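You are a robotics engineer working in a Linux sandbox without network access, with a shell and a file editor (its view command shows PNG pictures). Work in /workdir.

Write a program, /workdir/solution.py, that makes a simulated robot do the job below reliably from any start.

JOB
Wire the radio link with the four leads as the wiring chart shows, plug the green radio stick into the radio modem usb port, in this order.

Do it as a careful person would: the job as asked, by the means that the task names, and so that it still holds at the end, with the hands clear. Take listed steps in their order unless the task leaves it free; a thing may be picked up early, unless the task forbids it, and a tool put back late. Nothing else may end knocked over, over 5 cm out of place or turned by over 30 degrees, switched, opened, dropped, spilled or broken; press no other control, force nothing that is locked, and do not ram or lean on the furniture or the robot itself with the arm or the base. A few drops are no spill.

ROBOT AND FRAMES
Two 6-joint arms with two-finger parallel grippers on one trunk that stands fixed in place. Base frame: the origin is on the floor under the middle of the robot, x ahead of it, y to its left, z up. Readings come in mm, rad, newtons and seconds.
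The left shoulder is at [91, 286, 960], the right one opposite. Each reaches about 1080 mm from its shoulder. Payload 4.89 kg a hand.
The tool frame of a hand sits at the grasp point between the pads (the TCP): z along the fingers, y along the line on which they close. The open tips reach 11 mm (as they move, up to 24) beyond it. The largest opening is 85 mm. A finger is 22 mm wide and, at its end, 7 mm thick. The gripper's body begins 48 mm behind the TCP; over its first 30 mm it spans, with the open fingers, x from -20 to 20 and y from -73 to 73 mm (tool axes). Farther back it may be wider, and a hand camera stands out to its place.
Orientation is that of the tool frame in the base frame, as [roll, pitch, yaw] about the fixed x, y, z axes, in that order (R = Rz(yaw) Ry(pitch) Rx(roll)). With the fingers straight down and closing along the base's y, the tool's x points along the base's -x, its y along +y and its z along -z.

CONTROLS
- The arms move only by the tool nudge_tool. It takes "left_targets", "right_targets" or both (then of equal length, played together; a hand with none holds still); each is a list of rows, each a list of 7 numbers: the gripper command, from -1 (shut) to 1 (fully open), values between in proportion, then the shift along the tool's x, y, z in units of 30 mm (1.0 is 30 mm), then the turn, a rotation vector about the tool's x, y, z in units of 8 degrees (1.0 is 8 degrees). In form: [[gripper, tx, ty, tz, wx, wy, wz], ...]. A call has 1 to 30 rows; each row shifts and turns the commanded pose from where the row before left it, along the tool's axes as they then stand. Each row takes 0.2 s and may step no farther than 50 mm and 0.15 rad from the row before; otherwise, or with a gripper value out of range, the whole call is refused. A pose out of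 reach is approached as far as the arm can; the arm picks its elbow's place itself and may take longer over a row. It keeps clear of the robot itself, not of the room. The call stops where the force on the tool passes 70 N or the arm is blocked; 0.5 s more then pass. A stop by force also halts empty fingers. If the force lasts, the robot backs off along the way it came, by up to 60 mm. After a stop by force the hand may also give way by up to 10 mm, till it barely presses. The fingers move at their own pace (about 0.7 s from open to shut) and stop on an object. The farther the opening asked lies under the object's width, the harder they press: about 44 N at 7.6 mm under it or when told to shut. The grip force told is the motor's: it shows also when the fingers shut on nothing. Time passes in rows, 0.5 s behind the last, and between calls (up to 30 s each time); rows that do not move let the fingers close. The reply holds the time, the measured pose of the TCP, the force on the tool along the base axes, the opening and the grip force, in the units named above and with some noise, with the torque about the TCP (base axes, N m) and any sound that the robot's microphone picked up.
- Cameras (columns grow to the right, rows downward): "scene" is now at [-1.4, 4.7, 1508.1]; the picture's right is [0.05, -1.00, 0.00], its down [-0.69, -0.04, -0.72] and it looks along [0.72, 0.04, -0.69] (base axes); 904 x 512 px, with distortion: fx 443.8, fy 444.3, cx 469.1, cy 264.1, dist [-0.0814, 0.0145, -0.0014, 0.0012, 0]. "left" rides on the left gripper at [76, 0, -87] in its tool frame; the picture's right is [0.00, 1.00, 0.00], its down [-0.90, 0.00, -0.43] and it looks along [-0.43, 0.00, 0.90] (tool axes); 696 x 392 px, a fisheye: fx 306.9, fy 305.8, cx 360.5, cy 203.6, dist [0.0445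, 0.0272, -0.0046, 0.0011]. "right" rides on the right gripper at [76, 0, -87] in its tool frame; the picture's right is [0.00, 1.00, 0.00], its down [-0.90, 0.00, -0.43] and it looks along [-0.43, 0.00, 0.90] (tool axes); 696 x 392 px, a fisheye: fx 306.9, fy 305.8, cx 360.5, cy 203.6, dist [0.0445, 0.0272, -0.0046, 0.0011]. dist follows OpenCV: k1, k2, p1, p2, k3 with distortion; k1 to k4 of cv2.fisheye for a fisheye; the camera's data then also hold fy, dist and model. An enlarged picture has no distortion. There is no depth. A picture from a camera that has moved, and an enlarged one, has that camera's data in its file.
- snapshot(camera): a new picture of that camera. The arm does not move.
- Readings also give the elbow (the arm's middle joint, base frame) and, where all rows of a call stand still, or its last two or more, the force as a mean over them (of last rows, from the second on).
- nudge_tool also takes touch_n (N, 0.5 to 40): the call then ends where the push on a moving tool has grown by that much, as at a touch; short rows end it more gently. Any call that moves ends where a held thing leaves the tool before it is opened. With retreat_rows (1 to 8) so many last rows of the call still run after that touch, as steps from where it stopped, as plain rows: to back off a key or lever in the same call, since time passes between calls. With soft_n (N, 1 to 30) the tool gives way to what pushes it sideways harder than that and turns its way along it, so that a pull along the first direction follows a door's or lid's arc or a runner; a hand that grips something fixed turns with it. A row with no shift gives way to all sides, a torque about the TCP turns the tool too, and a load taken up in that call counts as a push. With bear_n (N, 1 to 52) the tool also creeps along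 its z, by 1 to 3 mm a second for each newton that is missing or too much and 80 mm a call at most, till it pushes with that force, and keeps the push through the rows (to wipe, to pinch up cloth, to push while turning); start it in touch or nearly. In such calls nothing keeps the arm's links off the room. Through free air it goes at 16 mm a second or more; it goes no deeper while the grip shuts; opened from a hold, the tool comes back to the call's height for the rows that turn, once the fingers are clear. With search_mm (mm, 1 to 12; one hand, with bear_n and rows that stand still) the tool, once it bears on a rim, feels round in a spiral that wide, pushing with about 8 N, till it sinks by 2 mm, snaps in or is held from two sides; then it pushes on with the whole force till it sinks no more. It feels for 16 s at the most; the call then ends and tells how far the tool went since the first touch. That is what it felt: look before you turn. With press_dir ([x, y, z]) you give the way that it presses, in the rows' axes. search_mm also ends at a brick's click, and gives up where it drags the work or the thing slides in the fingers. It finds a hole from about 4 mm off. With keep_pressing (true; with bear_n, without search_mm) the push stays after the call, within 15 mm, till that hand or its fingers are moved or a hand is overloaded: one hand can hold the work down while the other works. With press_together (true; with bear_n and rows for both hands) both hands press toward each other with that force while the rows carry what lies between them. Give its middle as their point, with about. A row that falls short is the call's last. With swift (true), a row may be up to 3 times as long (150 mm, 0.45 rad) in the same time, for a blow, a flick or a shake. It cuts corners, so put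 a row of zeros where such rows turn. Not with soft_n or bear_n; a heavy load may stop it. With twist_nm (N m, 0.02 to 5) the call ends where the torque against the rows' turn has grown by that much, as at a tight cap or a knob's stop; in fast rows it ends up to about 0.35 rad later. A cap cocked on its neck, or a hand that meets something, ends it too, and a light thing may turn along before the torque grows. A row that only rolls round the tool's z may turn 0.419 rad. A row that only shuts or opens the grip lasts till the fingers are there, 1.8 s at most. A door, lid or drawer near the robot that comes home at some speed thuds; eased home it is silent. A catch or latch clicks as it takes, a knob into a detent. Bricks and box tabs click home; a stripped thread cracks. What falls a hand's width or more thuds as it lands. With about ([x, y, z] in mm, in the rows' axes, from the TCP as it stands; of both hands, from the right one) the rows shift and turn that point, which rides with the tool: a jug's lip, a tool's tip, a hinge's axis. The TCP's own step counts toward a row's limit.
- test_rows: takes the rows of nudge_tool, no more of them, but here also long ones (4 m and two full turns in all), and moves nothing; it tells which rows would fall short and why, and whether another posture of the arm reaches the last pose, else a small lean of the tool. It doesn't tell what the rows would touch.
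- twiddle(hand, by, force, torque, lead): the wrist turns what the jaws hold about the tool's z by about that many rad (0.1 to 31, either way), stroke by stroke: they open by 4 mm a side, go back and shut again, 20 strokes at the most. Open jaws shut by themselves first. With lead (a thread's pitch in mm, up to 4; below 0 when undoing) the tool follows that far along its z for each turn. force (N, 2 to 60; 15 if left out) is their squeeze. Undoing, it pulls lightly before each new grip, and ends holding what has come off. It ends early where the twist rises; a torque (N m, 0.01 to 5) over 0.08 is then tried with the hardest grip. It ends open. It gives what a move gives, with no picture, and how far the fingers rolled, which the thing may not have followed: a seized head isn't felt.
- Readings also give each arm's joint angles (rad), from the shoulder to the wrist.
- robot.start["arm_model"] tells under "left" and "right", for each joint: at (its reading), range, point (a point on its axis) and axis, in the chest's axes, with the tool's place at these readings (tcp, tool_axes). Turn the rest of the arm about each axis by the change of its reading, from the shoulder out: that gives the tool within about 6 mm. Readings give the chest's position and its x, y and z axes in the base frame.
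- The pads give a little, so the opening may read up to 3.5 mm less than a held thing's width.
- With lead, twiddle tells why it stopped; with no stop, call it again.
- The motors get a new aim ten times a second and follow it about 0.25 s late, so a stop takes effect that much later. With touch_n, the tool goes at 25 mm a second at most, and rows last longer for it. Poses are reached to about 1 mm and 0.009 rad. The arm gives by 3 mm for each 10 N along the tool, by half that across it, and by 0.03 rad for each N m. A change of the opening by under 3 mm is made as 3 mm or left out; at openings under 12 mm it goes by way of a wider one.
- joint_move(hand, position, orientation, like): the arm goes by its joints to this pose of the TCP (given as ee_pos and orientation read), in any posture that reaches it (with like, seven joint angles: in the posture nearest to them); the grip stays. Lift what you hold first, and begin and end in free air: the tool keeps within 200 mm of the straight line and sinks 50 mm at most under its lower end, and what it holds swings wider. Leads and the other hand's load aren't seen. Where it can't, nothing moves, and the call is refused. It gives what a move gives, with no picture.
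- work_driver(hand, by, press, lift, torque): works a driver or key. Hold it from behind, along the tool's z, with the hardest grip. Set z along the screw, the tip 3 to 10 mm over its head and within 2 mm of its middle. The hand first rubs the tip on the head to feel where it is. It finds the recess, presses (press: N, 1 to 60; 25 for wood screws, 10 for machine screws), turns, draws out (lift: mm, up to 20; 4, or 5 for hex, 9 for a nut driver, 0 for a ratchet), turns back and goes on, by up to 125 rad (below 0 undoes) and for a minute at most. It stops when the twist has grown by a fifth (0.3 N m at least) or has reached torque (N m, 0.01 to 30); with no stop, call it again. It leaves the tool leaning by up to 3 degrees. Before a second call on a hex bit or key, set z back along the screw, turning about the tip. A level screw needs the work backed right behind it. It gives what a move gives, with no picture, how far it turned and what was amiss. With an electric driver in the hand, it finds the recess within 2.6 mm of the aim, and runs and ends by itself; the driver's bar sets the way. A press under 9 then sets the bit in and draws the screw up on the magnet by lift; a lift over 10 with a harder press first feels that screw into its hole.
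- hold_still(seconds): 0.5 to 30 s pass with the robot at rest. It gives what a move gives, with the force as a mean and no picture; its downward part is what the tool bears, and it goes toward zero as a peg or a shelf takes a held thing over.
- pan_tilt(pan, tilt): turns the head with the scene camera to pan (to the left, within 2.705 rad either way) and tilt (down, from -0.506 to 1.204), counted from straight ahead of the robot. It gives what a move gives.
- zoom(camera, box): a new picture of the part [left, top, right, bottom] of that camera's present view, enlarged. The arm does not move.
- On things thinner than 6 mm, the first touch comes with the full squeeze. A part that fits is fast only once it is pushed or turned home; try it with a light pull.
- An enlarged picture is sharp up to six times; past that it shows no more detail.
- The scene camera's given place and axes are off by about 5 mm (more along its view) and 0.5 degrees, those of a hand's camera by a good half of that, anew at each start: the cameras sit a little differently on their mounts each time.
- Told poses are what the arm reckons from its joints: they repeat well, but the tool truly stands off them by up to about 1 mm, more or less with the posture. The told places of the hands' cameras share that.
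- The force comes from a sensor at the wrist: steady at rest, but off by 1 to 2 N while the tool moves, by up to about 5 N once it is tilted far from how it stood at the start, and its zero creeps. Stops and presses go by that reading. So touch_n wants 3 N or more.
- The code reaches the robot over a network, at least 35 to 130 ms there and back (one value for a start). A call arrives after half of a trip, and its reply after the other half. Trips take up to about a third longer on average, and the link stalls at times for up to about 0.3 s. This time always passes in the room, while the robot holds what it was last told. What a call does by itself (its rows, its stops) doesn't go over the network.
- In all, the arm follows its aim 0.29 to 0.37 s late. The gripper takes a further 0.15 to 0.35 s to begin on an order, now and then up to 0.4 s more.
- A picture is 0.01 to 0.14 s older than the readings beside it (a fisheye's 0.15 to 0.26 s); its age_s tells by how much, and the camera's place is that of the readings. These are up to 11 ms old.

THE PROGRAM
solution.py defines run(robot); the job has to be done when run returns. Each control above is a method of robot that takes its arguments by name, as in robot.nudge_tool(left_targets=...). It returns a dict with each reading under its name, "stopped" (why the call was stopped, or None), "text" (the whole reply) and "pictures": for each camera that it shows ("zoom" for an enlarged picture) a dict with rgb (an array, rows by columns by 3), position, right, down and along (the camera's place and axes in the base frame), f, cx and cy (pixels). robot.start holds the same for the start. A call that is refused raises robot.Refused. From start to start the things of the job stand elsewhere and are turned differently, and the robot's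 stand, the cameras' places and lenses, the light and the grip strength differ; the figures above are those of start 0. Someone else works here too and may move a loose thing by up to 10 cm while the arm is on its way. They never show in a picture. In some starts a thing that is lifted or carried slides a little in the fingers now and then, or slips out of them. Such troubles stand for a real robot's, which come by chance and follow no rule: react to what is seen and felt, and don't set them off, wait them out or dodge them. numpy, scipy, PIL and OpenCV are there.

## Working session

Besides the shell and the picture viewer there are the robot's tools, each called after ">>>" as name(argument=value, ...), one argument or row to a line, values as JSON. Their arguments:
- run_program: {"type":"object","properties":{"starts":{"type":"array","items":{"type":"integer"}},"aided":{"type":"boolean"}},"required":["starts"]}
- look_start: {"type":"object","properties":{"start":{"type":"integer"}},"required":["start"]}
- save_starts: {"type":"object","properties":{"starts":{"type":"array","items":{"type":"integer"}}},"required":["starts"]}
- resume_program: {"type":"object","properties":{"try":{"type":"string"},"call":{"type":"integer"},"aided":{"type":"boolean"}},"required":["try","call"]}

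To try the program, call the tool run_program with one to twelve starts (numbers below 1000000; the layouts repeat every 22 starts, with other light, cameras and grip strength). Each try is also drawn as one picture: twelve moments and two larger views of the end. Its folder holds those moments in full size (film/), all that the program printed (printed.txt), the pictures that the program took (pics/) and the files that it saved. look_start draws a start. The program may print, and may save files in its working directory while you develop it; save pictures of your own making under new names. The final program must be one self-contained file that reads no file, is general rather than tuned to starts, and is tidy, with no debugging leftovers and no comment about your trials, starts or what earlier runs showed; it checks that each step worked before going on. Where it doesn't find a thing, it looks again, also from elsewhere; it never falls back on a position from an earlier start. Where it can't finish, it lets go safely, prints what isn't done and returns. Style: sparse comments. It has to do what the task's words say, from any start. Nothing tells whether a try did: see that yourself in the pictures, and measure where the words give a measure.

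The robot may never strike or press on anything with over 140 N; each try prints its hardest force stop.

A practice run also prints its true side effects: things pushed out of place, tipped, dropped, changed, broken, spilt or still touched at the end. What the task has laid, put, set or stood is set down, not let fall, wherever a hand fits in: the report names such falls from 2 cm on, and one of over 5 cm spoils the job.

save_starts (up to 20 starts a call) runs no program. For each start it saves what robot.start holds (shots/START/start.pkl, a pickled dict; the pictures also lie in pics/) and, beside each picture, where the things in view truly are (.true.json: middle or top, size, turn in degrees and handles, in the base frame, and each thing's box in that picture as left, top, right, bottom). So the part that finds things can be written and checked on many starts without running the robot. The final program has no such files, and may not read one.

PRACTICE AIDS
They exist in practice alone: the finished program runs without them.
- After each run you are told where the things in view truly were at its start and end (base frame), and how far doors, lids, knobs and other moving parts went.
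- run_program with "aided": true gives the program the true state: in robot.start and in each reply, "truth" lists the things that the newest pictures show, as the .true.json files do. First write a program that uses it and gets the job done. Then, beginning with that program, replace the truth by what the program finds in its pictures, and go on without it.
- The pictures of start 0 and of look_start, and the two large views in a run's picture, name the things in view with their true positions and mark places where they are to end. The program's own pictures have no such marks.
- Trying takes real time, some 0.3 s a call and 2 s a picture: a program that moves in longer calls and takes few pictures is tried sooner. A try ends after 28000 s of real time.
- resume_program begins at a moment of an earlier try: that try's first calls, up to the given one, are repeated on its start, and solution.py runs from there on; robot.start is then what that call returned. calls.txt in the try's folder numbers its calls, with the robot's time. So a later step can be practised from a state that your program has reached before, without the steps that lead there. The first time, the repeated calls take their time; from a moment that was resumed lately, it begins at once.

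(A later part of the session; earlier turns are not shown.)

```bash
cd /workdir && cat src/d_hand.py src/e_plugs.py src/f_cell.py
```

```text
BENCH_FRONT, BENCH_BACK, BENCH_RIGHT, BENCH_LEFT = -300.0, 200.0, -335.0, 535.0
DEVICE_BOXES = [((0, m - w / 2, 0), (DEVICE_DEPTH, m + w / 2, DEVICE_HEIGHT)) for m, w, _, _ in DEVICES]
ROW_LEFT, ROW_RIGHT = DEVICE_BOXES[0][1][1], DEVICE_BOXES[-1][0][1]
FURNITURE = [((170, -160, 0), (260, 412, 420)), ((210, -2000, -800), (400, 2000, 2000)),  # chart, wall
             ((-330, 562, -800), (260, 1100, 112)), ((40, 600, 0), (260, 1100, 270))]  # drawer unit, its bins
OBSTACLES = np.array(DEVICE_BOXES + FURNITURE, float)


def corners(low, high):
    return np.array(list(itertools.product(*zip(low, high))), float)


def tip_length(gap):
    """How far the fingertips reach beyond the TCP."""
    return np.sqrt(57.5 ** 2 - (gap / 2 - 5.7) ** 2) - 33.2


def hand_parts(gap):
    """The hand as six-sided solids in the tool frame."""
    g, t = gap / 2, tip_length(gap)
    links = [(11, (g, g + 7.5, t), (g, g + 8, t - 8)), (11, (g, g + 11, t - 8), (g, g + 16, t - 38)),
             (13.5, (g + 3, g + 20, t - 36), (g + 6, g + 33, t - 48)), (13.5, (g + 16, g + 33, t - 48), (54, 70, -68)),
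             (19.5, (g + 1, g + 14, t - 40), (6, 20, -70))]
    parts = [np.array([[[(x, side * y, z) for x in (-w, w)] for y in (y0, y1)] for y0, y1, z in ends])
             for w, *ends in links for side in (-1, 1)]
    for low, high in (((-20, -36, -75), (20, 36, -48)), ((-14, -72, -80), (14, 72, -64)),
                      ((-40, -42, -190), (40, 42, -75)), ((38, -16, -125), (98, 16, -72))):
        parts.append(corners(low, high).reshape(2, 2, 2, 3))
    return parts


@functools.lru_cache
def hand_points(gap):
    blend = np.linspace([1, 0], [0, 1], 5)
    return np.concatenate([np.einsum("ai,bj,ck,ijkx->abcx", blend, blend, blend, part).reshape(-1, 3)
                           for part in hand_parts(gap)])


def clearance(points):
    """Least distance from points of the bench frame to the devices and the furniture."""
    beyond = np.maximum(OBSTACLES[:, None, 0] - points, points - OBSTACLES[:, None, 1])
    return (np.linalg.norm(np.maximum(beyond, 0), axis=-1) + np.minimum(beyond.max(-1), 0)).min()


def fill_hull(mask, pixels):
    hull = cv2.convexHull(np.float32(np.clip(pixels, -20000, 20000)).reshape(-1, 2))
    cv2.fillConvexPoly(mask, np.int32(np.round(hull * 16)), 1, shift=4)


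def hand_mask(view, gap):
    """Where a hand camera's picture shows the hand itself."""
    mask = np.zeros(view.rgb.shape[:2], np.uint8)
    tool = view.told * CAMERA.inv()
    for part in hand_parts(gap)[:-2]:
        fill_hull(mask, view.project(tool(part.reshape(-1, 3))))
    return mask



def finger_offset(view, tool):
    """How far to the side a hand camera's data put the middle between the open fingers."""
    ys = np.arange(-350, 351) * 0.2
    faces, _ = view.sample(tool(FINGER_MIDDLE + grid(0, ys, np.arange(-15, 13, 0.5))))
    edges = abs(ndimage.gaussian_filter1d(np.log(faces.mean(-1) + 8), 1.5, axis=0, order=1))
    edges = np.median(edges, axis=1) * (abs(ys) > 36)
    return (np.convolve(edges, edges)[640:761].argmax() - 60) * 0.1

class Shape:
    """A plug in its own frame: the origin in the middle of its body, x towards its nose."""

    def __init__(self, body, rounding, nose, tail):
        self.half = np.array(body) / 2
        front = self.half[0]
        self.tip, self.end = front + nose[0], -front - tail[0]
        ball = np.array([v for v in itertools.product((-1, 0, 1), repeat=3) if any(v)], float)
        ball *= rounding / np.linalg.norm(ball, axis=1, keepdims=True)
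        self.body = (corners(rounding - self.half, self.half - rounding)[:, None] + ball).reshape(-1, 3)
        self.nose = corners((front, -nose[1] / 2, -nose[2] / 2), (self.tip, nose[1] / 2, nose[2] / 2))
        self.tail = self.cone(-front, tail[1] / 2, self.end, tail[2] / 2)
        self.cord = self.cone(self.end + 1, 2.4, self.end - 9, 2.4)

    @staticmethod
    def cone(x0, r0, x1, r1):
        turn = np.arange(16) * np.pi / 8
        return np.concatenate([np.c_[np.full(16, x), r * np.cos(turn), r * np.sin(turn)] for x, r in ((x0, r0), (x1, r1))])


BOOT = (10.2, 10.4, 6.1)
NETWORK = Shape((31.7, 16, 15), 1.6, (13, 12, 8), BOOT)
SHAPES = {"blue": NETWORK, "yellow": NETWORK,
          "red": Shape((31.4, 15.9, 15), 3.3, (14, 3.5, 3.5), BOOT),
          "black": Shape((31.4, 15.75, 14.8), 3.3, (10, 5.5, 5.5), BOOT),
          "green": Shape((44, 20, 16), 2.6, (12, 12, 4.5), (23, 8.5, 8))}
LEADS = ("black", "yellow", "blue", "red")
CORD_LENGTH, CORD_RADIUS = 340.0, 2.4


def seat(colour, port):
    return Pose(PORTS[port][0] - [SHAPES[colour].half[0], 0, 0])


def tints(image):
    """From a logarithmic picture, for each colour one that rises by about 1 from the bench to that colour."""
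    r, g, b = np.moveaxis(image, -1, 0)
    return {"blue": (b - np.maximum(r, g)) / 0.42, "red": (r - np.maximum(g, b)) / 0.85,
            "yellow": (np.minimum(r, g) - b) / 0.8, "green": (g - np.maximum(r, b)) / 0.5,
            "black": -np.maximum(np.maximum(r, g), b)}


def colour_maps(view, bench):
    """For each colour a picture that is about 1 on things of that colour and 0 elsewhere."""
    scale = view.focal[0] * max(-view.pose.R[2, 2], 0.4) / (view.pose.p[2] - bench.p[2])
    image = log_colour(view.rgb, float(np.clip(0.25 * scale, 0.6, 1.3)))
    top = grid(np.arange(BENCH_FRONT, 150, 4), np.arange(BENCH_RIGHT, BENCH_LEFT, 4), 0)
    values, seen = view.sample(bench(top), image)
    seen &= ~behind_devices(bench.inv()(view.pose.p), top)
    values = values[seen] if seen.sum() > 30 else image.reshape(-1, 3)
    tint = values - values.mean(1, keepdims=True)
    grey = np.linalg.norm(tint - np.median(tint, axis=0), axis=1) < 0.15
    maps = tints(image - np.float32(np.median(values[grey] if grey.any() else values, axis=0)))
    dark = maps.pop("black")
    small = cv2.resize(dark, None, fx=min(1, 0.5 / scale), fy=min(1, 0.5 / scale), interpolation=cv2.INTER_AREA)
    around = cv2.morphologyEx(small, cv2.MORPH_OPEN, disc(11))
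    around = cv2.resize(cv2.GaussianBlur(np.maximum(around, -0.15), (0, 0), 2), dark.shape[::-1])
    maps["black"] = (dark - around - 0.4) / 0.5 - 2 * np.clip(np.max(list(maps.values()), axis=0) - 0.3, 0, 1)
    return {name: np.clip(value, 0, 1.3).astype(np.float32) for name, value in maps.items()}


def behind_devices(eye, points):
    """Which points of the bench frame are hidden from eye by a device."""
    hidden = np.zeros(points.shape[:-1], bool)
    way = np.where(abs(points - eye) < 1e-6, 1e-6, points - eye)
    for low, high in np.array(DEVICE_BOXES):
        a, b = (low - 2 - eye) / way, (high + 2 - eye) / way
        hidden |= np.minimum(a, b).max(-1) < np.minimum(np.maximum(a, b).min(-1), 1)
    return hidden


class Plan:
    """Colour maps of the bench top as seen from above, in cells of 1 mm."""

    def __init__(self, low, high):
        self.low = np.array(low, float)
        self.points = grid(np.arange(low[0], high[0]), np.arange(low[1], high[1]), 0)
        self.source = np.full(self.points.shape[:2], -1)
        self.high = {name: np.zeros(self.source.shape, np.float32) for name in SHAPES}
        self.flat = {name: np.zeros(self.source.shape, np.float32) for name in SHAPES}
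        self.eyes = []
        self.views = []  # DEBUG

    def add(self, view, bench, hidden, radius=np.inf):
        """Enters what the view shows within radius of the point under the camera."""
        maps, eye = colour_maps(view, bench), bench.inv()(view.pose.p)
        self.views.append(view)  # DEBUG
        for layer, height in ((self.flat, 2.5), (self.high, 7.5)):
            points = self.points + UP * height
            covered, seen = view.sample(bench(points), hidden)
            seen &= (covered == 0) & ~behind_devices(eye, points) & (np.linalg.norm((points - eye)[..., :2], axis=-1) < radius)
            for name in layer:
                layer[name][seen] = view.sample(bench(points), maps[name])[0][seen]
            x, y = self.points[..., 0], self.points[..., 1]
            layer["black"][(x < BENCH_FRONT + 2) | (y < BENCH_RIGHT + 2) | (y > BENCH_LEFT - 4)
                           | (x > -3) & (y > ROW_RIGHT - 3) & (y < ROW_LEFT + 3)] = 0
        self.source[seen] = len(self.eyes)
        self.eyes.append(eye)

    def read(self, layer, points):
        return ndimage.map_coordinates(layer, np.moveaxis(points[..., :2] - self.low, -1, 0), order=1, mode="nearest")

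    def outline(self, colour, at, heading, size=45):
        """Weights that favour the plug's own outline and disfavour a band around it."""
        shape, frame = SHAPES[colour], Pose.level([*at, 7.5], heading)
        inner, spared = (np.zeros((2 * size + 1,) * 2, np.uint8) for _ in range(2))
        tails = [] if colour == "green" else [(inner, shape.tail), (inner, shape.cord)]
        stub = Shape.cone(shape.end, 3, shape.end - 18, 9)
        eye = self.eyes[int(self.read(self.source, at[None])[0])]
        for mask, part in [(inner, shape.body), (spared, stub), (spared, shape.nose), *tails]:
            ray = frame(part) - eye
            flat = eye + ray * ((7.5 - eye[2]) / ray[:, 2:])
            fill_hull(mask, flat[:, 1::-1] - at[::-1] + size)
        band = (cv2.dilate(inner, np.ones((9, 9), np.uint8)) > 0) & (inner == 0) & (spared == 0)
        core = cv2.erode(inner, np.ones((3, 3), np.uint8))
        return np.float32(core / max(core.sum(), 1) - band / band.sum()), inner

    def find(self, colour, count):
        """Up to count plugs of a colour as (fit, pose in the bench frame), the clearest first."""
        pad = 60
        image = np.pad(np.minimum(self.high[colour], 1), pad)
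        if colour == "black":
            others = np.uint8(np.max([self.high[name] for name in SHAPES if name != colour], axis=0) > 0.5)
            shade = cv2.dilate(cv2.morphologyEx(others, cv2.MORPH_OPEN, disc(5)), disc(11))
            image *= np.pad(1 - np.float32(0.5) * shade, pad, constant_values=1)
        cords = np.pad(cv2.dilate(np.minimum(self.high["black" if colour == "green" else colour], 1), disc(4)), pad)
        blobs, found = cv2.GaussianBlur(image, (0, 0), 5), []
        for _ in range(count + 4):
            i, j = np.unravel_index(blobs.argmax(), blobs.shape)
            if blobs[i, j] < 0.4:
                break
            at, best = self.low + [i - pad, j - pad], None
            for heading in np.radians(np.arange(0, 360, 10)):
                weights, inner = self.outline(colour, at, heading)
                match = cv2.matchTemplate(image[i - 55:i + 56, j - 55:j + 56], weights, cv2.TM_CCORR)
                a, b = np.unravel_index(match.argmax(), match.shape)
                fit = rank = match[a, b]
                behind = [i + a - 10, j + b - 10] - np.outer(np.arange(32, 46), unit(heading)[:2])
                rank += 0.2 * ndimage.map_coordinates(cords, behind.T, order=1).mean()
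                if best is None or rank > best[0]:
                    best = rank, fit, heading, i + a - 10, j + b - 10, inner
            _, fit, heading, a, b, inner = best
            cv2.circle(blobs, (int(j), int(i)), 11, 0, -1)
            if fit > 0.35:
                found.append((fit, Pose.level([*(self.low + [a - pad, b - pad]), SHAPES[colour].half[2]], heading)))
                for layer in (image, blobs):
                    layer[a - 45:a + 46, b - 45:b + 46] *= 1 - cv2.dilate(inner, np.ones((3, 3), np.uint8))
        return sorted(found, key=lambda f: -f[0])[:count]

    def cord(self, colour, plugs):
        """The middle line of the cord between two plugs, in steps of 5 mm."""
        own = cv2.GaussianBlur(np.minimum(self.flat[colour], 1), (0, 0), 1.2)
        others = cv2.dilate(np.max([self.flat[name] for name in LEADS if name != colour], axis=0), disc(2))
        crossing = (others > 0.5) & (cv2.dilate(own, disc(7)) > 0.5)
        cost = 1 + 25 * np.clip(1 - own / 0.8, 0, 1) ** 2 * np.where(crossing, 0.35, 1)
        ends = [plug([SHAPES[colour].end, 0, 0])[:2] for plug in plugs]
        path = cheapest_path(cost[::2, ::2], *((end - self.low + 1) / 2 for end in ends)) * 2.0 + self.low
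        return resample(ndimage.gaussian_filter1d(resample(path, 1), 4, axis=0, mode="nearest"), 5)


def contour(view, colour, pose, hidden):
    """Points of the plug (its own frame) on its visible outline, with outward normals in the picture."""
    shape = SHAPES[colour]
    parts = [shape.body] if colour == "green" else [shape.body, shape.tail]
    covers = {"green": [shape.tail], "black": [shape.cord, shape.nose]}.get(colour, [shape.cord])
    scale = view.focal[0] / np.linalg.norm(pose.p - view.pose.p)
    hulls = [cv2.convexHull(np.float32(view.project(pose(part)))) for part in parts + covers]
    points, normals = [], []
    for k, part in enumerate(parts):
        pixels = view.project(pose(part))
        ring = cv2.convexHull(np.float32(pixels), returnPoints=False).ravel()
        lengths = np.r_[0, np.cumsum(np.linalg.norm(pixels[np.roll(ring, -1)] - pixels[ring], axis=1))]
        for s in np.arange(0, lengths[-1], 0.8 * scale):
            n = np.searchsorted(lengths, s, "right") - 1
            a, b, w = ring[n], ring[(n + 1) % len(ring)], (s - lengths[n]) / (lengths[n + 1] - lengths[n])
            pixel, edge = pixels[a] * (1 - w) + pixels[b] * w, pixels[b] - pixels[a]
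            normal = np.array([edge[1], -edge[0]]) / np.linalg.norm(edge)
            normal *= np.sign(normal @ (pixel - pixels.mean(0)))
            beside = pixel + normal * scale
            if view.inside(beside) and not hidden[int(beside[1]), int(beside[0])] and all(
                    cv2.pointPolygonTest(h, tuple(map(float, pixel)), True) < -0.7 * scale
                    for m, h in enumerate(hulls) if m != k):
                points.append(part[a] * (1 - w) + part[b] * w)
                normals.append(normal)
    return np.array(points).reshape(-1, 3), np.array(normals).reshape(-1, 2), scale


def edge_lines(view, image, colour, pose, hidden, reach):
    """The outline's points and normals, and how sharp an edge lies at each step (mm) along the normals."""
    points, normals, scale = contour(view, colour, pose, hidden)
    steps = np.arange(-round(reach * 10), round(reach * 10) + 1) * 0.1
    line = view.project(pose(points))[:, None] + steps[:, None] * scale * normals[:, None]
    values = ndimage.map_coordinates(image, [line[..., 1], line[..., 0]], order=1, mode="nearest")
    if colour == "black":
        values = -np.exp(-values) / np.exp(-values).mean(1, keepdims=True)
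    blur = max(2.0, 7 / scale)
    fall = -3.5 * blur * ndimage.gaussian_filter1d(values, blur, axis=1, order=1, mode="nearest")
    return points, normals / scale, steps, np.maximum(fall, -0.5 * fall) if colour == "black" else fall


def fit_plug(view, colour, start, spread, hidden):
    """Lays the plug's outline on the picture's edges, within spread of start; gives the pose and the share matched."""
    image = tints(log_colour(view.rgb, 0.7))[colour]
    spread, x, share = np.array(spread, float), np.zeros(6), 0.0
    full, least = (0.4, 0.1) if colour == "black" else (0.5, 0.2)

    def shifts(x, points, normals, pose):
        return ((view.project(start.varied(x * spread)(points)) - view.project(pose(points))) * normals).sum(1)

    loosest = np.argsort(spread * [1, 1, 1, 8, 25, 25])[-3:]
    for span in (1.0, 0.25):
        pose = start.varied(x * spread)
        points, normals, steps, sharp = edge_lines(view, image, colour, pose, hidden, 14 * span)
        if len(points) < 15:
            return start, 0.0
        sharp = ndimage.maximum_filter1d(np.clip(sharp / full, 0, 1), 13 if span == 1 else 7, axis=1)
        slopes = np.array([shifts(x + 0.05 * np.eye(6)[k], points, normals, pose) / 0.05 for k in loosest])
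        trials = grid(*[np.linspace(-span, span, 19 if span == 1 else 11)] * 3).reshape(-1, 3)
        index = np.clip(np.round((trials @ slopes - steps[0]) * 10).astype(int), 0, len(steps) - 1)
        score = sharp[np.arange(len(points)), index].mean(1) - 0.02 * ((trials + x[loosest]) ** 2).sum(1)
        x[loosest] += trials[score.argmax()]
    for reach in (1.6, 1.0, 0.8):
        pose = start.varied(x * spread)
        points, normals, steps, sharp = edge_lines(view, image, colour, pose, hidden, reach + 0.4)
        k = (sharp * np.maximum(1 - 0.6 * (steps / reach) ** 2, 0)).argmax(1)
        good = sharp[np.arange(len(k)), k] > least
        if good.sum() < 12:
            return pose, 0.0

        def misses(x):
            return shifts(x, points[good], normals[good], pose) - steps[k[good]]

        def cost(x):
            e = misses(x) / (0.25 * reach)
            return np.r_[0.5 * e / np.sqrt(1 + e * e / 2), 2 * x]

        x = optimize.least_squares(cost, x).x
        share = (abs(misses(x)) < 0.5).sum() / len(points)
    return start.varied(x * spread), share


SURVEY = {  # the port row's y, the hand's heading and its lean in degrees
    "left": ((300, 0, 10), (230, 35, 40), (200, -35, 40), (60, -20, 15), (60, 0, 45)),
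    "right": ((-150, 0, 10), (-120, -35, 40), (-60, 35, 40), (40, 20, 15), (40, 0, 45)),
}


class Cell:
    """The robot at its bench. Poses are in the bench frame unless they come from an arm."""

    def __init__(self, robot):
        self.robot = robot
        self.arms = {side: Arm(robot, side) for side in ("left", "right")}
        self.pictures = dict(robot.start["pictures"])
        self.mounts = {camera: np.zeros(6) for camera in self.pictures}
        self.offsets = {side: finger_offset(View(self.pictures[side]), arm.pose) for side, arm in self.arms.items()}
        self.sightings, self.homes, self.bench = [], {}, None
        self.plugged = {}

    def where(self, arm):
        return self.bench.inv() * arm.pose

    def reach(self, arm, tool):
        """Millimetres to spare when the arm holds its hand there."""
        spare, _, links = arm.posture(self.bench * tool)
        twist = abs(arm.twist(self.bench * tool))
        return min(spare, 90 - self.bench.inv()(links)[:, 0].max(), (2.9 - twist) * 100)

    def allows(self, arm, tools, gap, room=4.0):
        return (all(self.reach(arm, tool) > 8 for tool in tools)
                and all(clearance(tool(hand_points(gap))) > room for tool in tools))

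    def move(self, arm, *tools, **options):
        arm.move(*(self.bench * tool for tool in tools), **options)

    def travel(self, arm, goal):
        """Takes the empty hand to goal over everything that is on the bench, with the other one at home."""
        for other in self.arms.values():
            if other is not arm:
                self.go_home(other)
        self.hop(arm, goal)

    def hop(self, arm, goal):
        start, points = self.where(arm), hand_points(round(arm.opening))
        turn = rotvec(start.R.T @ goal.R)
        floor = min(start.p[2], goal.p[2], 70) if np.linalg.norm(goal.p - start.p) < 120 else 90
        for height in (floor, 130, 170, 240):
            a, b = (Pose([*p.p[:2], max(p.p[2], height)], p.R) for p in (start, goal))
            way = [Pose(a.p + (b.p - a.p) * t, a.R @ rot(turn * t)) for t in np.linspace(0, 1, 25)]
            room = [clearance(p(points)) for p in way]
            if min(room) >= min(15, room[0] - 1, room[-1] - 1):
                break
        self.move(arm, a, b, goal)

    def go_home(self, arm):
        if np.linalg.norm(arm.pose.p - self.homes[arm.side].p) > 10:
            self.hop(arm, self.bench.inv() * self.homes[arm.side])

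    def find_home(self, arm):
        """A place for the hand that leaves the bench in the scene camera's view and the arm off the wall."""
        for azimuth in np.radians(np.arange(30, -41, -5)) * (1 if arm.side == "left" else -1):
            home = Pose(arm.base + 370 * unit(azimuth) + arm.offset * unit(azimuth + np.pi / 2) + 170 * UP,
                        tool_axes(azimuth, 0))
            if self.bench.inv()(arm.posture(home)[2])[:, 0].max() < 70:
                break
        return home

    def look(self, camera, points=None):
        """A new picture, enlarged to just show the points if there are any."""
        if points is None:
            self.pictures[camera] = self.robot.snapshot(camera=camera)["pictures"][camera]
            return View(self.pictures[camera], self.mounts[camera])
        whole = View(self.pictures[camera], self.mounts[camera])
        if camera in self.arms:
            whole.pose = (self.arms[camera].pose * CAMERA).varied(self.mounts[camera])
        pixels, size = whole.project(self.bench(points)), whole.rgb.shape[1::-1]
        low = np.clip(pixels.min(0), 0, np.subtract(size, 40))
        high = np.clip(pixels.max(0), low + 39, np.subtract(size, 1))
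        reply = self.robot.zoom(camera=camera, box=[int(v) for v in (*low, *high)])
        keep(reply)
        return View(reply["pictures"]["zoom"], self.mounts[camera])

    def note_ports(self, camera, view):
        """Improves the bench's place and the camera's mount by the ports in the view."""
        names = [name for name, (point, _, _) in PORTS.items()
                 if camera == "scene" or np.linalg.norm(self.bench(point) - view.pose.p) < 330]
        known = any(camera == sighting[0] for sighting in self.sightings)
        pixels = find_ports(view, self.bench, 8 if known else 26, names) if names else {}
        trace("ports", camera, len(pixels))
        if len(pixels) >= 2:
            self.sightings.append((camera, view, pixels))
            self.bench, mounts, _ = fit_bench(self.bench, self.sightings, self.offsets)
            self.mounts.update(mounts)

    def scene_views(self):
        for arm in self.arms.values():
            self.go_home(arm)
        return [self.look("scene", corners((BENCH_FRONT - 80, y, 0), (20, y + 320, PORT_HEIGHT + 15)))
                for y in np.linspace(BENCH_RIGHT - 10, BENCH_LEFT - 310, 3)]

    def plugged_mask(self, view):
        mask = np.zeros(view.rgb.shape[:2], np.uint8)
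        for port, colour in self.plugged.items():
            fill_hull(mask, view.project(self.bench(PORTS[port][0] + corners((-45, -12, -11), (0, 12, 11)))))
        return mask

    def overview(self):
        plan = Plan((BENCH_FRONT - 100, BENCH_RIGHT - 40), (BENCH_BACK, BENCH_LEFT + 25))
        for view in sorted(self.scene_views(), key=lambda view: view.focal[0]):
            plan.add(view, self.bench, self.plugged_mask(view))
        show(plan, self)
        return plan

    def look_down(self, plan, x, y):
        """Adds to the plan what a hand's camera sees from above this place."""
        for lean, arm in itertools.product((0.0, 0.3, 0.6), self.arms.values()):
            axes = tool_axes(0, lean)
            tool = Pose([x, y, 0] - axes @ (CAMERA.p + 290 * CAMERA.R[:, 2]), axes)
            if self.allows(arm, [tool], 85, 15):
                arm.opening = 85.0
                self.travel(arm, tool)
                view = self.look(arm.side)
                plan.add(view, self.bench, hand_mask(view, arm.gap) | self.plugged_mask(view), 330)
                show(plan, self)
                return

    def survey(self):
        """Finds the bench and adjusts all three cameras on its ports."""
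        self.bench = locate_bench(View(self.pictures["scene"]))
        for pan, tilt in ((0.15, 0.8), (0.6, 0.8), (-0.3, 0.8)):
            if self.bench is None:
                self.robot.pan_tilt(pan=pan, tilt=tilt)
                self.bench = locate_bench(self.look("scene"))
        if self.bench is None:
            raise Trouble("the devices of the radio link were not found")
        self.homes = {side: self.find_home(arm) for side, arm in self.arms.items()}
        for side, arm in self.arms.items():
            arm.move(self.homes[side])
        self.note_ports("scene", self.look("scene"))
        for view in self.scene_views():
            self.note_ports("scene", view)
        for side, arm in self.arms.items():
            for y, heading, lean in SURVEY[side]:
                axes = tool_axes(*np.radians([heading, lean]))
                tool = Pose([0, y, PORT_HEIGHT] - axes @ (CAMERA.p + 220 * CAMERA.R[:, 2]), axes)
                if self.reach(arm, tool) > 15:
                    self.travel(arm, tool)
                    self.note_ports(side, self.look(side))
            if sum(side == sighting[0] for sighting in self.sightings) < 2:
                raise Trouble(f"the {side} hand's camera did not see the ports")
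        trace("bench", self.bench.p, np.degrees(self.bench.heading), *[np.r_[m[:3], m[3:] * 1000] for m in self.mounts.values()])
```

```bash
cd /workdir && cat src/g_leads.py src/h_hand.py
```

```text
OPEN, NARROW, PINCH_OPEN = 38.0, 28.0, 20.0
LAID_WIDTH, LAID_END, LAID_TILT, HOME_SLACK = 124.0, -268.0, 0.72, 24.0
SLOTS = range(int(BENCH_RIGHT) + 75, int(BENCH_LEFT) - 70, 10)


def plug_discs(colour, plug):
    """The plug as discs (x, y, radius) on the bench."""
    shape = SHAPES[colour]
    xs = np.arange(shape.end + 3, shape.tip - 2, 4)
    return np.c_[plug(np.outer(xs, [1, 0, 0]))[:, :2], np.where(abs(xs) < shape.half[0] - 3, shape.half[1], 5)]


def loop_discs(ports):
    """Where the cord of a lead that is plugged in at both ends hangs."""
    left, right = (PORTS[port][0][1] for port in ports)
    line = [(0, left), (-150, left), (-180, (left + right) / 2), (-150, right), (0, right)]
    line = resample(np.array(line), 5)
    return np.c_[line, np.full(len(line), 6)]


def finger_room(discs, point, heading, opening):
    """How far the discs keep from the open fingers and what lies between them."""
    local = abs((discs[:, :2] - point[:2]) @ rot(UP * heading)[:2, :2]) - [11, opening / 2 + 8]
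    return np.min(np.linalg.norm(np.maximum(local, 0), axis=1) + np.minimum(local.max(1), 0) - discs[:, 2], initial=99)


class Lead:
    """A loose lead; its cord runs anticlockwise from the first plug to the second."""

    def __init__(self, plan, colour, plugs):
        self.colour, self.plugs, self.cord = colour, plugs, plan.cord(colour, plugs)
        if cv2.contourArea(np.float32(self.cord), True) < 0:
            self.plugs, self.cord = plugs[::-1], self.cord[::-1]
        self.shown = plan.read(ndimage.maximum_filter(np.minimum(plan.flat[colour], 1), 3), self.cord)
        self.cord_discs = np.c_[self.cord, np.full(len(self.cord), CORD_RADIUS)]
        self.plug_discs = [plug_discs(colour, plug) for plug in self.plugs]
        self.discs = np.concatenate([self.plug_discs[0][::-1], self.cord_discs, self.plug_discs[1]])
        self.span = (self.discs[:, 1] - self.discs[:, 2]).min(), (self.discs[:, 1] + self.discs[:, 2]).max()

    def touching(self, other):
        """Which of the discs touch the other lead."""
        apart = np.linalg.norm(self.discs[:, None, :2] - other.discs[:, :2], axis=-1)
        return (apart < self.discs[:, None, 2] + other.discs[:, 2]).any(1)

    def hidden_by(self, plan, other):
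        """How much of the lead's middle line shows the other's colour where they meet."""
        line = resample(np.c_[self.discs[:, :2], self.touching(other)], 1)
        line = line[line[:, 2] > 0.3]
        own, others = (np.minimum(plan.read(plan.flat[lead.colour], line), 1) for lead in (self, other))
        return np.maximum(others - own, 0).sum()

    def pinches(self, discs):
        """Places to take the cord as (point, heading, length of the longer side), the nearest to its middle first."""
        found, n = [], len(self.cord)
        for k in range(11, n - 11):
            way = self.cord[k + 2] - self.cord[k - 2]
            heading, near = np.arctan2(way[1], way[0]), 5.0 * min(k, n - 1 - k)
            around = np.concatenate([discs, *self.plug_discs, self.cord_discs[:k - 6], self.cord_discs[k + 7:]])
            room = finger_room(around, self.cord[k], heading, PINCH_OPEN)
            side, shown = max(CORD_LENGTH - near, CORD_LENGTH / 2), self.shown[k - 3:k + 4].min()
            doubt = 3 * max(8 - room, 0) + 150 * (room < 1.5) + 500 * max(0.6 - shown, 0)
            if shown > 0.2 and room > -8:
                found.append((side + doubt, np.r_[self.cord[k], CORD_RADIUS], heading, side))
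        return [f[1:] for f in sorted(found, key=lambda f: f[0])]

    def ready(self, home, discs):
        """Whether it lies in front of its ports with both plugs free to be taken."""
        for k, plug in enumerate(self.plugs):
            around = np.concatenate([discs, self.plug_discs[1 - k], self.cord_discs[6:-6]])
            if abs(plug.heading) > 1.0 or finger_room(around, plug.p, plug.heading, NARROW) < 2:
                return False
        return home - 115 < self.span[0] and self.span[1] < home + 115 and abs(np.mean(self.span) - home) < 45


def pinch(point, heading, tilt=0.0):
    """The tool's pose with a cord at point, running along heading between the ends of the pads."""
    axes = rot([0, -tilt, 0]) @ tool_axes(heading, 0)
    return Pose(point - axes[:, 2] * (tip_length(5) - CORD_RADIUS), axes)


def cord_path(cell, arm, way, heading):
    """Poses that take a pinched cord along a way of (point, tilt), tilting more where the reach is short, or None."""
    tools = []
    for point, least in way:
        tilts = np.arange(least, max(min(0.01 * point[2], 0.8), least + 0.01), 0.07)
        tools.append(next((tool for tool in (pinch(point, heading, tilt) for tilt in tilts)
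                           if cell.reach(arm, tool) > 14), None))
        if tools[-1] is None:
            return None
    return tools if cell.allows(arm, tools[::2] + tools[-1:], PINCH_OPEN, 8) else None


def hanging_height(cell, side):
    return side + (95 if cell.plugged else 65)


def lifting(cell, lead, point, side):
    """An arc up and over the plugs, so that they leave the bench without being dragged."""
    over = np.mean([plug.p for plug in lead.plugs], axis=0)
    over = np.array([np.clip(over[0], BENCH_FRONT + 70, -60), np.clip(over[1], SLOTS[0], SLOTS[-1]), point[2]])
    arc = [over + (point - over) * np.cos(u) + UP * side * np.sin(u) for u in np.linspace(0, np.pi / 2, 9)]
    return [(point, 0) for point in arc + [np.r_[over[:2], hanging_height(cell, side)]]]


def laying(cell, slot, side):
    """An arc down and towards the robot; the hand tilts along with the lead, which would else stay bent."""
    end = np.array([min(LAID_END, -40 - side), slot, CORD_RADIUS + 7.5])
    arc = [(end + [(side - 20) * (1 - np.sin(u)), 0, (side - 3) * np.cos(u)], LAID_TILT * u / (np.pi / 2))
           for u in np.linspace(0, np.pi / 2, 9)]
    return [(np.r_[arc[0][0][:2], hanging_height(cell, side)], 0)] + arc


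def sorting(spans, covers, homes, ready, slots, blocked):
    """The shortest list of moves (colour, slot) that leaves each lead by itself in front of its ports, or None.

    covers lists pairs (upper, lower); slots tells where a lead can go, by its colour or by the slot it was laid in.
    """
    colours = list(spans)

    def astray(state):
        return sum(colour not in ready if slot is None else abs(slot - homes[colour]) > HOME_SLACK
                   for colour, slot in zip(colours, state))

    start, count, done = (None,) * len(colours), itertools.count(), set()
    queue = [(0, 0, 0, start, [])]
    while queue and len(done) < 20000:
        _, _, cost, state, moves = heapq.heappop(queue)
        if not astray(state):
            return moves
        if state in done:
            continue
        done.add(state)
        places = dict(zip(colours, state))
        for k, colour in enumerate(colours):
            taken = blocked + [spans[c] if s is None else (s - LAID_WIDTH / 2 - 6, s + LAID_WIDTH / 2 + 6)
                               for c, s in places.items() if c != colour]
            free = [s for s in slots[colour if places[colour] is None else places[colour]]
                    if all(s + LAID_WIDTH / 2 < low or s - LAID_WIDTH / 2 > high for low, high in taken)]
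            edges = [s for s in free if s - SLOTS.step not in free or s + SLOTS.step not in free]
            covered = sum(places[top] is None and places[colour] is None for top, under in covers if under == colour)
            for slot in set(edges + sorted(free, key=lambda s: abs(s - homes[colour]))[:1]):
                after = state[:k] + (slot,) + state[k + 1:]
                spent = cost + 1 + 6 * covered + 0.008 * min(abs(slot - homes[colour]), HOME_SLACK)
                heapq.heappush(queue, (spent + astray(after), next(count), spent, after, moves + [(colour, slot)]))
    return None


def gathering(spans, covers, ready, slots, blocked):
    """Where the leads lie too far spread to be sorted: the move that takes up the most room and covers the least."""
    moves = []
    for colour, (low, high) in spans.items():
        taken = np.array(blocked + [span for c, span in spans.items() if c != colour] + [(0, 0)])
        covered = sum(under == colour for _, under in covers)
        for slot in slots[colour]:
            overlap = np.minimum(taken[:, 1], slot + LAID_WIDTH / 2) - np.maximum(taken[:, 0], slot - LAID_WIDTH / 2)
            moves.append((np.maximum(overlap, 0).sum() + 400 * covered + 200 * (colour in ready) - (high - low), colour, slot))
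    return [min(moves)[1:]] if moves else None


HOVER, CARRY_HEIGHT, PUSH = 45.0, 53.0, 36.0
ON_BENCH = (9, 9, 2, 0.15, 0.08, 0.35)  # how far a fit may go from its start: mm along x, y, z and rad about them
IN_HAND = (6, 0.7, 4, 0.03, 0.2, 0.04)
IN_PORT = (6, 3, 3, 0.05, 0.05, 0.05)


def grip_of(colour, lean):
    """Where a plug sits in the tool frame when the fingertips end just short of its underside."""
    c, s, tip, half = np.cos(lean), np.sin(lean), tip_length(20), SHAPES[colour].half
    back = max(tip * s + 11 * c - half[0] + 5, 18 * s)
    return Pose([-back, 0, tip * c + 11 * s + 1.2 - half[2]], tool_axes(0, lean)).inv()


def carrying(colour, plug, port):
    """The plug's way from where it lies to just in front of the port, over the cords."""
    front = seat(colour, port).shifted([SHAPES[colour].half[0] - SHAPES[colour].tip - 6, 0, 0])
    lane = min(plug.p[0], -75)
    return [Pose.level([*plug.p[:2], CARRY_HEIGHT], plug.heading), Pose.level([lane, plug.p[1], CARRY_HEIGHT], plug.heading),
            Pose([max(lane, -110), front.p[1], CARRY_HEIGHT]), Pose([front.p[0] - 10, front.p[1], CARRY_HEIGHT]), front]


class Hand:
    """What one arm does with plugs and cords."""

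    def __init__(self, cell, arm):
        self.cell, self.arm = cell, arm
        self.colour = self.grip = self.sighted = self.hanging = None

    @property
    def tool(self):
        return self.cell.where(self.arm)

    @property
    def plug(self):
        return self.tool * self.grip

    def guarded(self, *tools, force=8.0, step=20.0):
        """Moves slowly and ends at a touch; tells whether the way was free."""
        stopped = self.arm.follow([self.cell.bench * tool for tool in tools], step, touch_n=force)
        return not stopped and np.linalg.norm(self.tool.p - tools[-1].p) < 4

    def fit(self, colour, guess, spread, shifts):
        """The plug near guess as a close-up shows it, or None."""
        bench, best = self.cell.bench, (None, 0.0)
        view = self.cell.look(self.arm.side, guess(corners((-50, -32, -7), (42, 32, 8))))
        hidden = hand_mask(view, self.arm.gap)
        for shift in shifts:
            found = fit_plug(view, colour, bench * guess.varied(np.array(shift, float)), spread, hidden)
            if found[1] > best[1] + 0.04:
                best = found
            if best[1] > 0.93:
                break
        trace("fit", colour, best[1], best[0] and (guess.inv() * bench.inv() * best[0]).p,
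              best[0] and np.degrees(rotvec((guess.inv() * bench.inv() * best[0]).R)))
        return bench.inv() * best[0] if best[1] > 0.7 else None

    def hover_over(self, colour, guess, grip):
        """Goes over the plug and gives its pose as seen from there."""
        starts = [(x, y, 0, 0, 0, turn) for turn in (0, np.pi) for x, y in ((0, 0), (0, 10), (0, -10), (12, 0), (-12, 0))]
        self.cell.travel(self.arm, (guess * grip.inv()).shifted(UP * HOVER))
        plug = self.fit(colour, guess, ON_BENCH, starts)
        if plug is None:
            raise Trouble(f"the {colour} plug is not where it was seen")
        return Pose.level([*plug.p[:2], guess.p[2]], plug.heading)

    def close_on(self, colour, plug, grip):
        """Comes down round the plug and shuts in stages, which tells if anything else is between the pads."""
        arm, tool, width = self.arm, plug * grip.inv(), 2 * SHAPES[colour].half[1]
        if not self.cell.allows(arm, [tool], round(arm.opening), 1):
            raise Trouble(f"there is no room for the hand at the {colour} plug")
        self.cell.move(arm, tool.shifted(UP * 22), exact=True)
        if not self.guarded(tool, force=5) and self.tool.p[2] > tool.p[2] + 2:
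            raise Trouble(f"something is in the fingers' way at the {colour} plug")
        arm.fingers(width + 6)
        arm.fingers(width + 1.5)
        trace("staged", arm.gap, arm.squeeze)
        if arm.squeeze < 2.5:
            arm.fingers(0)
        trace("shut", arm.gap, arm.squeeze)
        if arm.opening > 0 or abs(arm.gap - width) > 1.6:
            raise Trouble(f"the fingers did not close cleanly on the {colour} plug")
        self.colour, self.grip = colour, self.square(self.tool.inv() * plug)
        self.sighted = self.sight_grip()

    @staticmethod
    def square(grip):
        """The same place in the hand, but centred between the pads and flat against them."""
        return Pose(grip.p * [1, 0, 1], rot([0, np.arctan2(-grip.R[2, 0], grip.R[0, 0]), 0]))

    def sight_grip(self):
        starts = [(x, 0, 0, 0, pitch, 0) for pitch in (0, 0.3, -0.3) for x in (0, 7, -7)]
        plug = self.fit(self.colour, self.plug, IN_HAND, starts)
        if plug is None:
            raise Trouble(f"the {self.colour} plug is not properly in the hand")
        return self.square(self.tool.inv() * plug)

    def mind_slide(self):
        """Looks whether the plug has slid in the fingers and allows for it; tells whether it had."""
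        sighted = self.sight_grip()
        outline = [CAMERA.inv()(grip(SHAPES[self.colour].body)) for grip in (self.sighted, sighted)]
        moved = np.linalg.norm(np.subtract(*[p[:, :2] / p[:, 2:] for p in outline]), axis=1).mean() * outline[0][:, 2].mean()
        slide = self.sighted.inv() * sighted
        trace("slide", moved, slide.p, np.degrees(rotvec(slide.R)))
        if moved < 0.9:
            return False
        self.grip, self.sighted = self.grip * slide, sighted
        return True

    def carry(self, *plugs):
        tools = [plug * self.grip.inv() for plug in plugs]
        if not self.cell.allows(self.arm, tools, 16, 1):
            raise Trouble(f"the {self.colour} plug sits badly in the hand")
        if not self.guarded(*tools, force=8):
            raise Trouble(f"the {self.colour} plug was caught or lost on its way")

    def let_go(self):
        """Opens a little and draws the fingers out the way they point."""
        self.arm.fingers(max(self.arm.gap + 11, min(self.arm.opening, OPEN)))
        self.colour = self.grip = self.hanging = None
        tool = self.tool
        self.cell.move(self.arm, tool.shifted(-tool.R[:, 2] * 22), tool.shifted(-tool.R[:, 2] * 30 + UP * 18), step=15)

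    def push_home(self, port):
        colour, press = self.colour, list(self.grip.R[:, 0])
        self.arm.call([STILL] * 3, press_dir=press, bear_n=PUSH, search_mm=4)
        trace("pushed", self.arm.heard("snap"), self.plug.p - seat(colour, port).p, *[l[:200] for l in self.arm.reply["text"].split("\n") if "went" in l])
        if not self.arm.heard("snap") and self.plug.p[0] > 4 - SHAPES[colour].tip:
            self.arm.call([STILL] * 5, press_dir=press, bear_n=PUSH + 10)
            trace("pushed again", self.arm.heard("snap"), self.plug.p - seat(colour, port).p)
        if not self.arm.heard("snap"):
            raise Trouble(f"the {colour} plug did not click into {port}")
        self.cell.plugged[port] = colour
        self.let_go()

    def plug_in(self, colour, plug, grip, port):
        self.close_on(colour, plug, grip)
        way = carrying(colour, plug, port)
        self.carry(*way[:-1])
        for _ in range(3):
            self.mind_slide()
            self.carry(way[-1])
            if not self.mind_slide():
                break
        self.cell.move(self.arm, way[-1].shifted([4, 0, 0]) * self.grip.inv(), step=10, exact=True)
        self.push_home(port)

    def inspect(self, port):
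        """The plug in the port as a close-up shows it, or None."""
        colour = self.cell.plugged[port]
        return self.fit(colour, seat(colour, port), IN_PORT, [(0,) * 6, (-6, 0, 0, 0, 0, 0)])

    def spot_cord(self, colour, point, heading):
        """The cord that passes near point as a close-up shows it."""
        view = self.cell.look(self.arm.side, point + corners((-55, -55, 0), (55, 55, 0)))
        image, best = np.minimum(colour_maps(view, self.cell.bench)[colour], 1), []
        shifts = np.arange(-34, 34.1, 0.5)
        for turn in np.arange(-0.4, 0.41, 0.1):
            frame = Pose.level(point, heading + turn)
            across = view.sample(self.cell.bench(frame(grid(np.arange(-10, 11), shifts, 0))), image)[0].mean(0)
            match = ndimage.uniform_filter1d(across, 9) - 0.004 * abs(shifts)
            best.append((match.max() - 0.1 * abs(turn), shifts[match.argmax()], turn))
        match, shift, turn = max(best)
        trace("cord", colour, match, shift, turn)
        if match < 0.45:
            raise Trouble(f"the {colour} cord is not where it was seen")
        return Pose.level(point, heading + turn)([0, shift, 0]), heading + turn

    def transfer(self, colour, point, heading, lift, lay):
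        """Pinches the cord, lifts the whole lead and lays it down again."""
        cell, arm = self.cell, self.arm
        arm.opening = PINCH_OPEN
        for _ in range(2):
            cell.travel(arm, pinch(point, heading).shifted(UP * HOVER))
            guess, (point, heading) = point, self.spot_cord(colour, point, heading)
            if np.linalg.norm(point - guess) < 6:
                break
        tool = pinch(point, heading)
        cell.move(arm, tool.shifted(UP * HOVER), tool.shifted(UP * 12))
        self.guarded(tool.shifted(UP * -3), force=3.5, step=4)
        trace("tips", self.tool.p[2] - tool.p[2])
        if self.tool.p[2] > tool.p[2] + 2.5:
            raise Trouble(f"something is in the fingers' way at the {colour} cord")
        arm.fingers(0)
        trace("pinched", arm.gap, arm.squeeze)
        if not 1.2 < arm.gap < 5.5:
            raise Trouble(f"the fingers did not close cleanly on the {colour} cord")
        self.hanging = lift[::-1]
        if not self.guarded(*lift[1:], force=8):
            raise Trouble(f"the {colour} lead was caught or lost as it was lifted")
        self.hanging = lay
        cell.move(arm, lay[0], step=25)
        cell.move(arm, *lay[1:], step=15)
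        self.let_go()

    def slide(self, colour, guess, grip, places):
        """Presses on top of a plug with the shut fingers and draws it over the bench."""
        self.arm.opening = 0.0
        plug = self.hover_over(colour, guess, grip)
        tool = plug * grip.inv()
        self.cell.move(self.arm, tool.shifted(UP * 10))
        self.guarded(tool.shifted(UP * -5), force=4, step=4)
        trace("tips", self.tool.p[2] - tool.p[2])
        if abs(self.tool.p[2] - tool.p[2]) > 3.5:
            raise Trouble(f"the fingers did not come down on the {colour} plug")
        tool = self.tool
        self.arm.follow([self.cell.bench * tool.shifted(np.r_[place - plug.p[:2], 0]) for place in places], 10,
                        bear_n=6, press_dir=list(-tool.R[2]))
        self.cell.move(self.arm, self.tool.shifted(UP * HOVER), step=15)

    def give_up(self):
        """Sets down what is still in the hand and rises."""
        if self.hanging and self.arm.gap > 0.7:
            nearest = np.argmin([np.linalg.norm(tool.p - self.tool.p) for tool in self.hanging])
            self.guarded(*self.hanging[nearest:], force=8)
        elif self.colour and self.arm.gap > 8:
            tool, plug = self.tool, self.plug
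            if plug.p[0] > -70 and plug.p[1] < ROW_LEFT:
                self.guarded(tool.shifted([-70 - plug.p[0], 0, 0]), force=30)
            self.guarded(self.tool.shifted(UP * (SHAPES[self.colour].half[2] - plug.p[2])), force=4)
        if self.arm.opening == 0 or self.tool.p[2] < 70:
            self.let_go()
```

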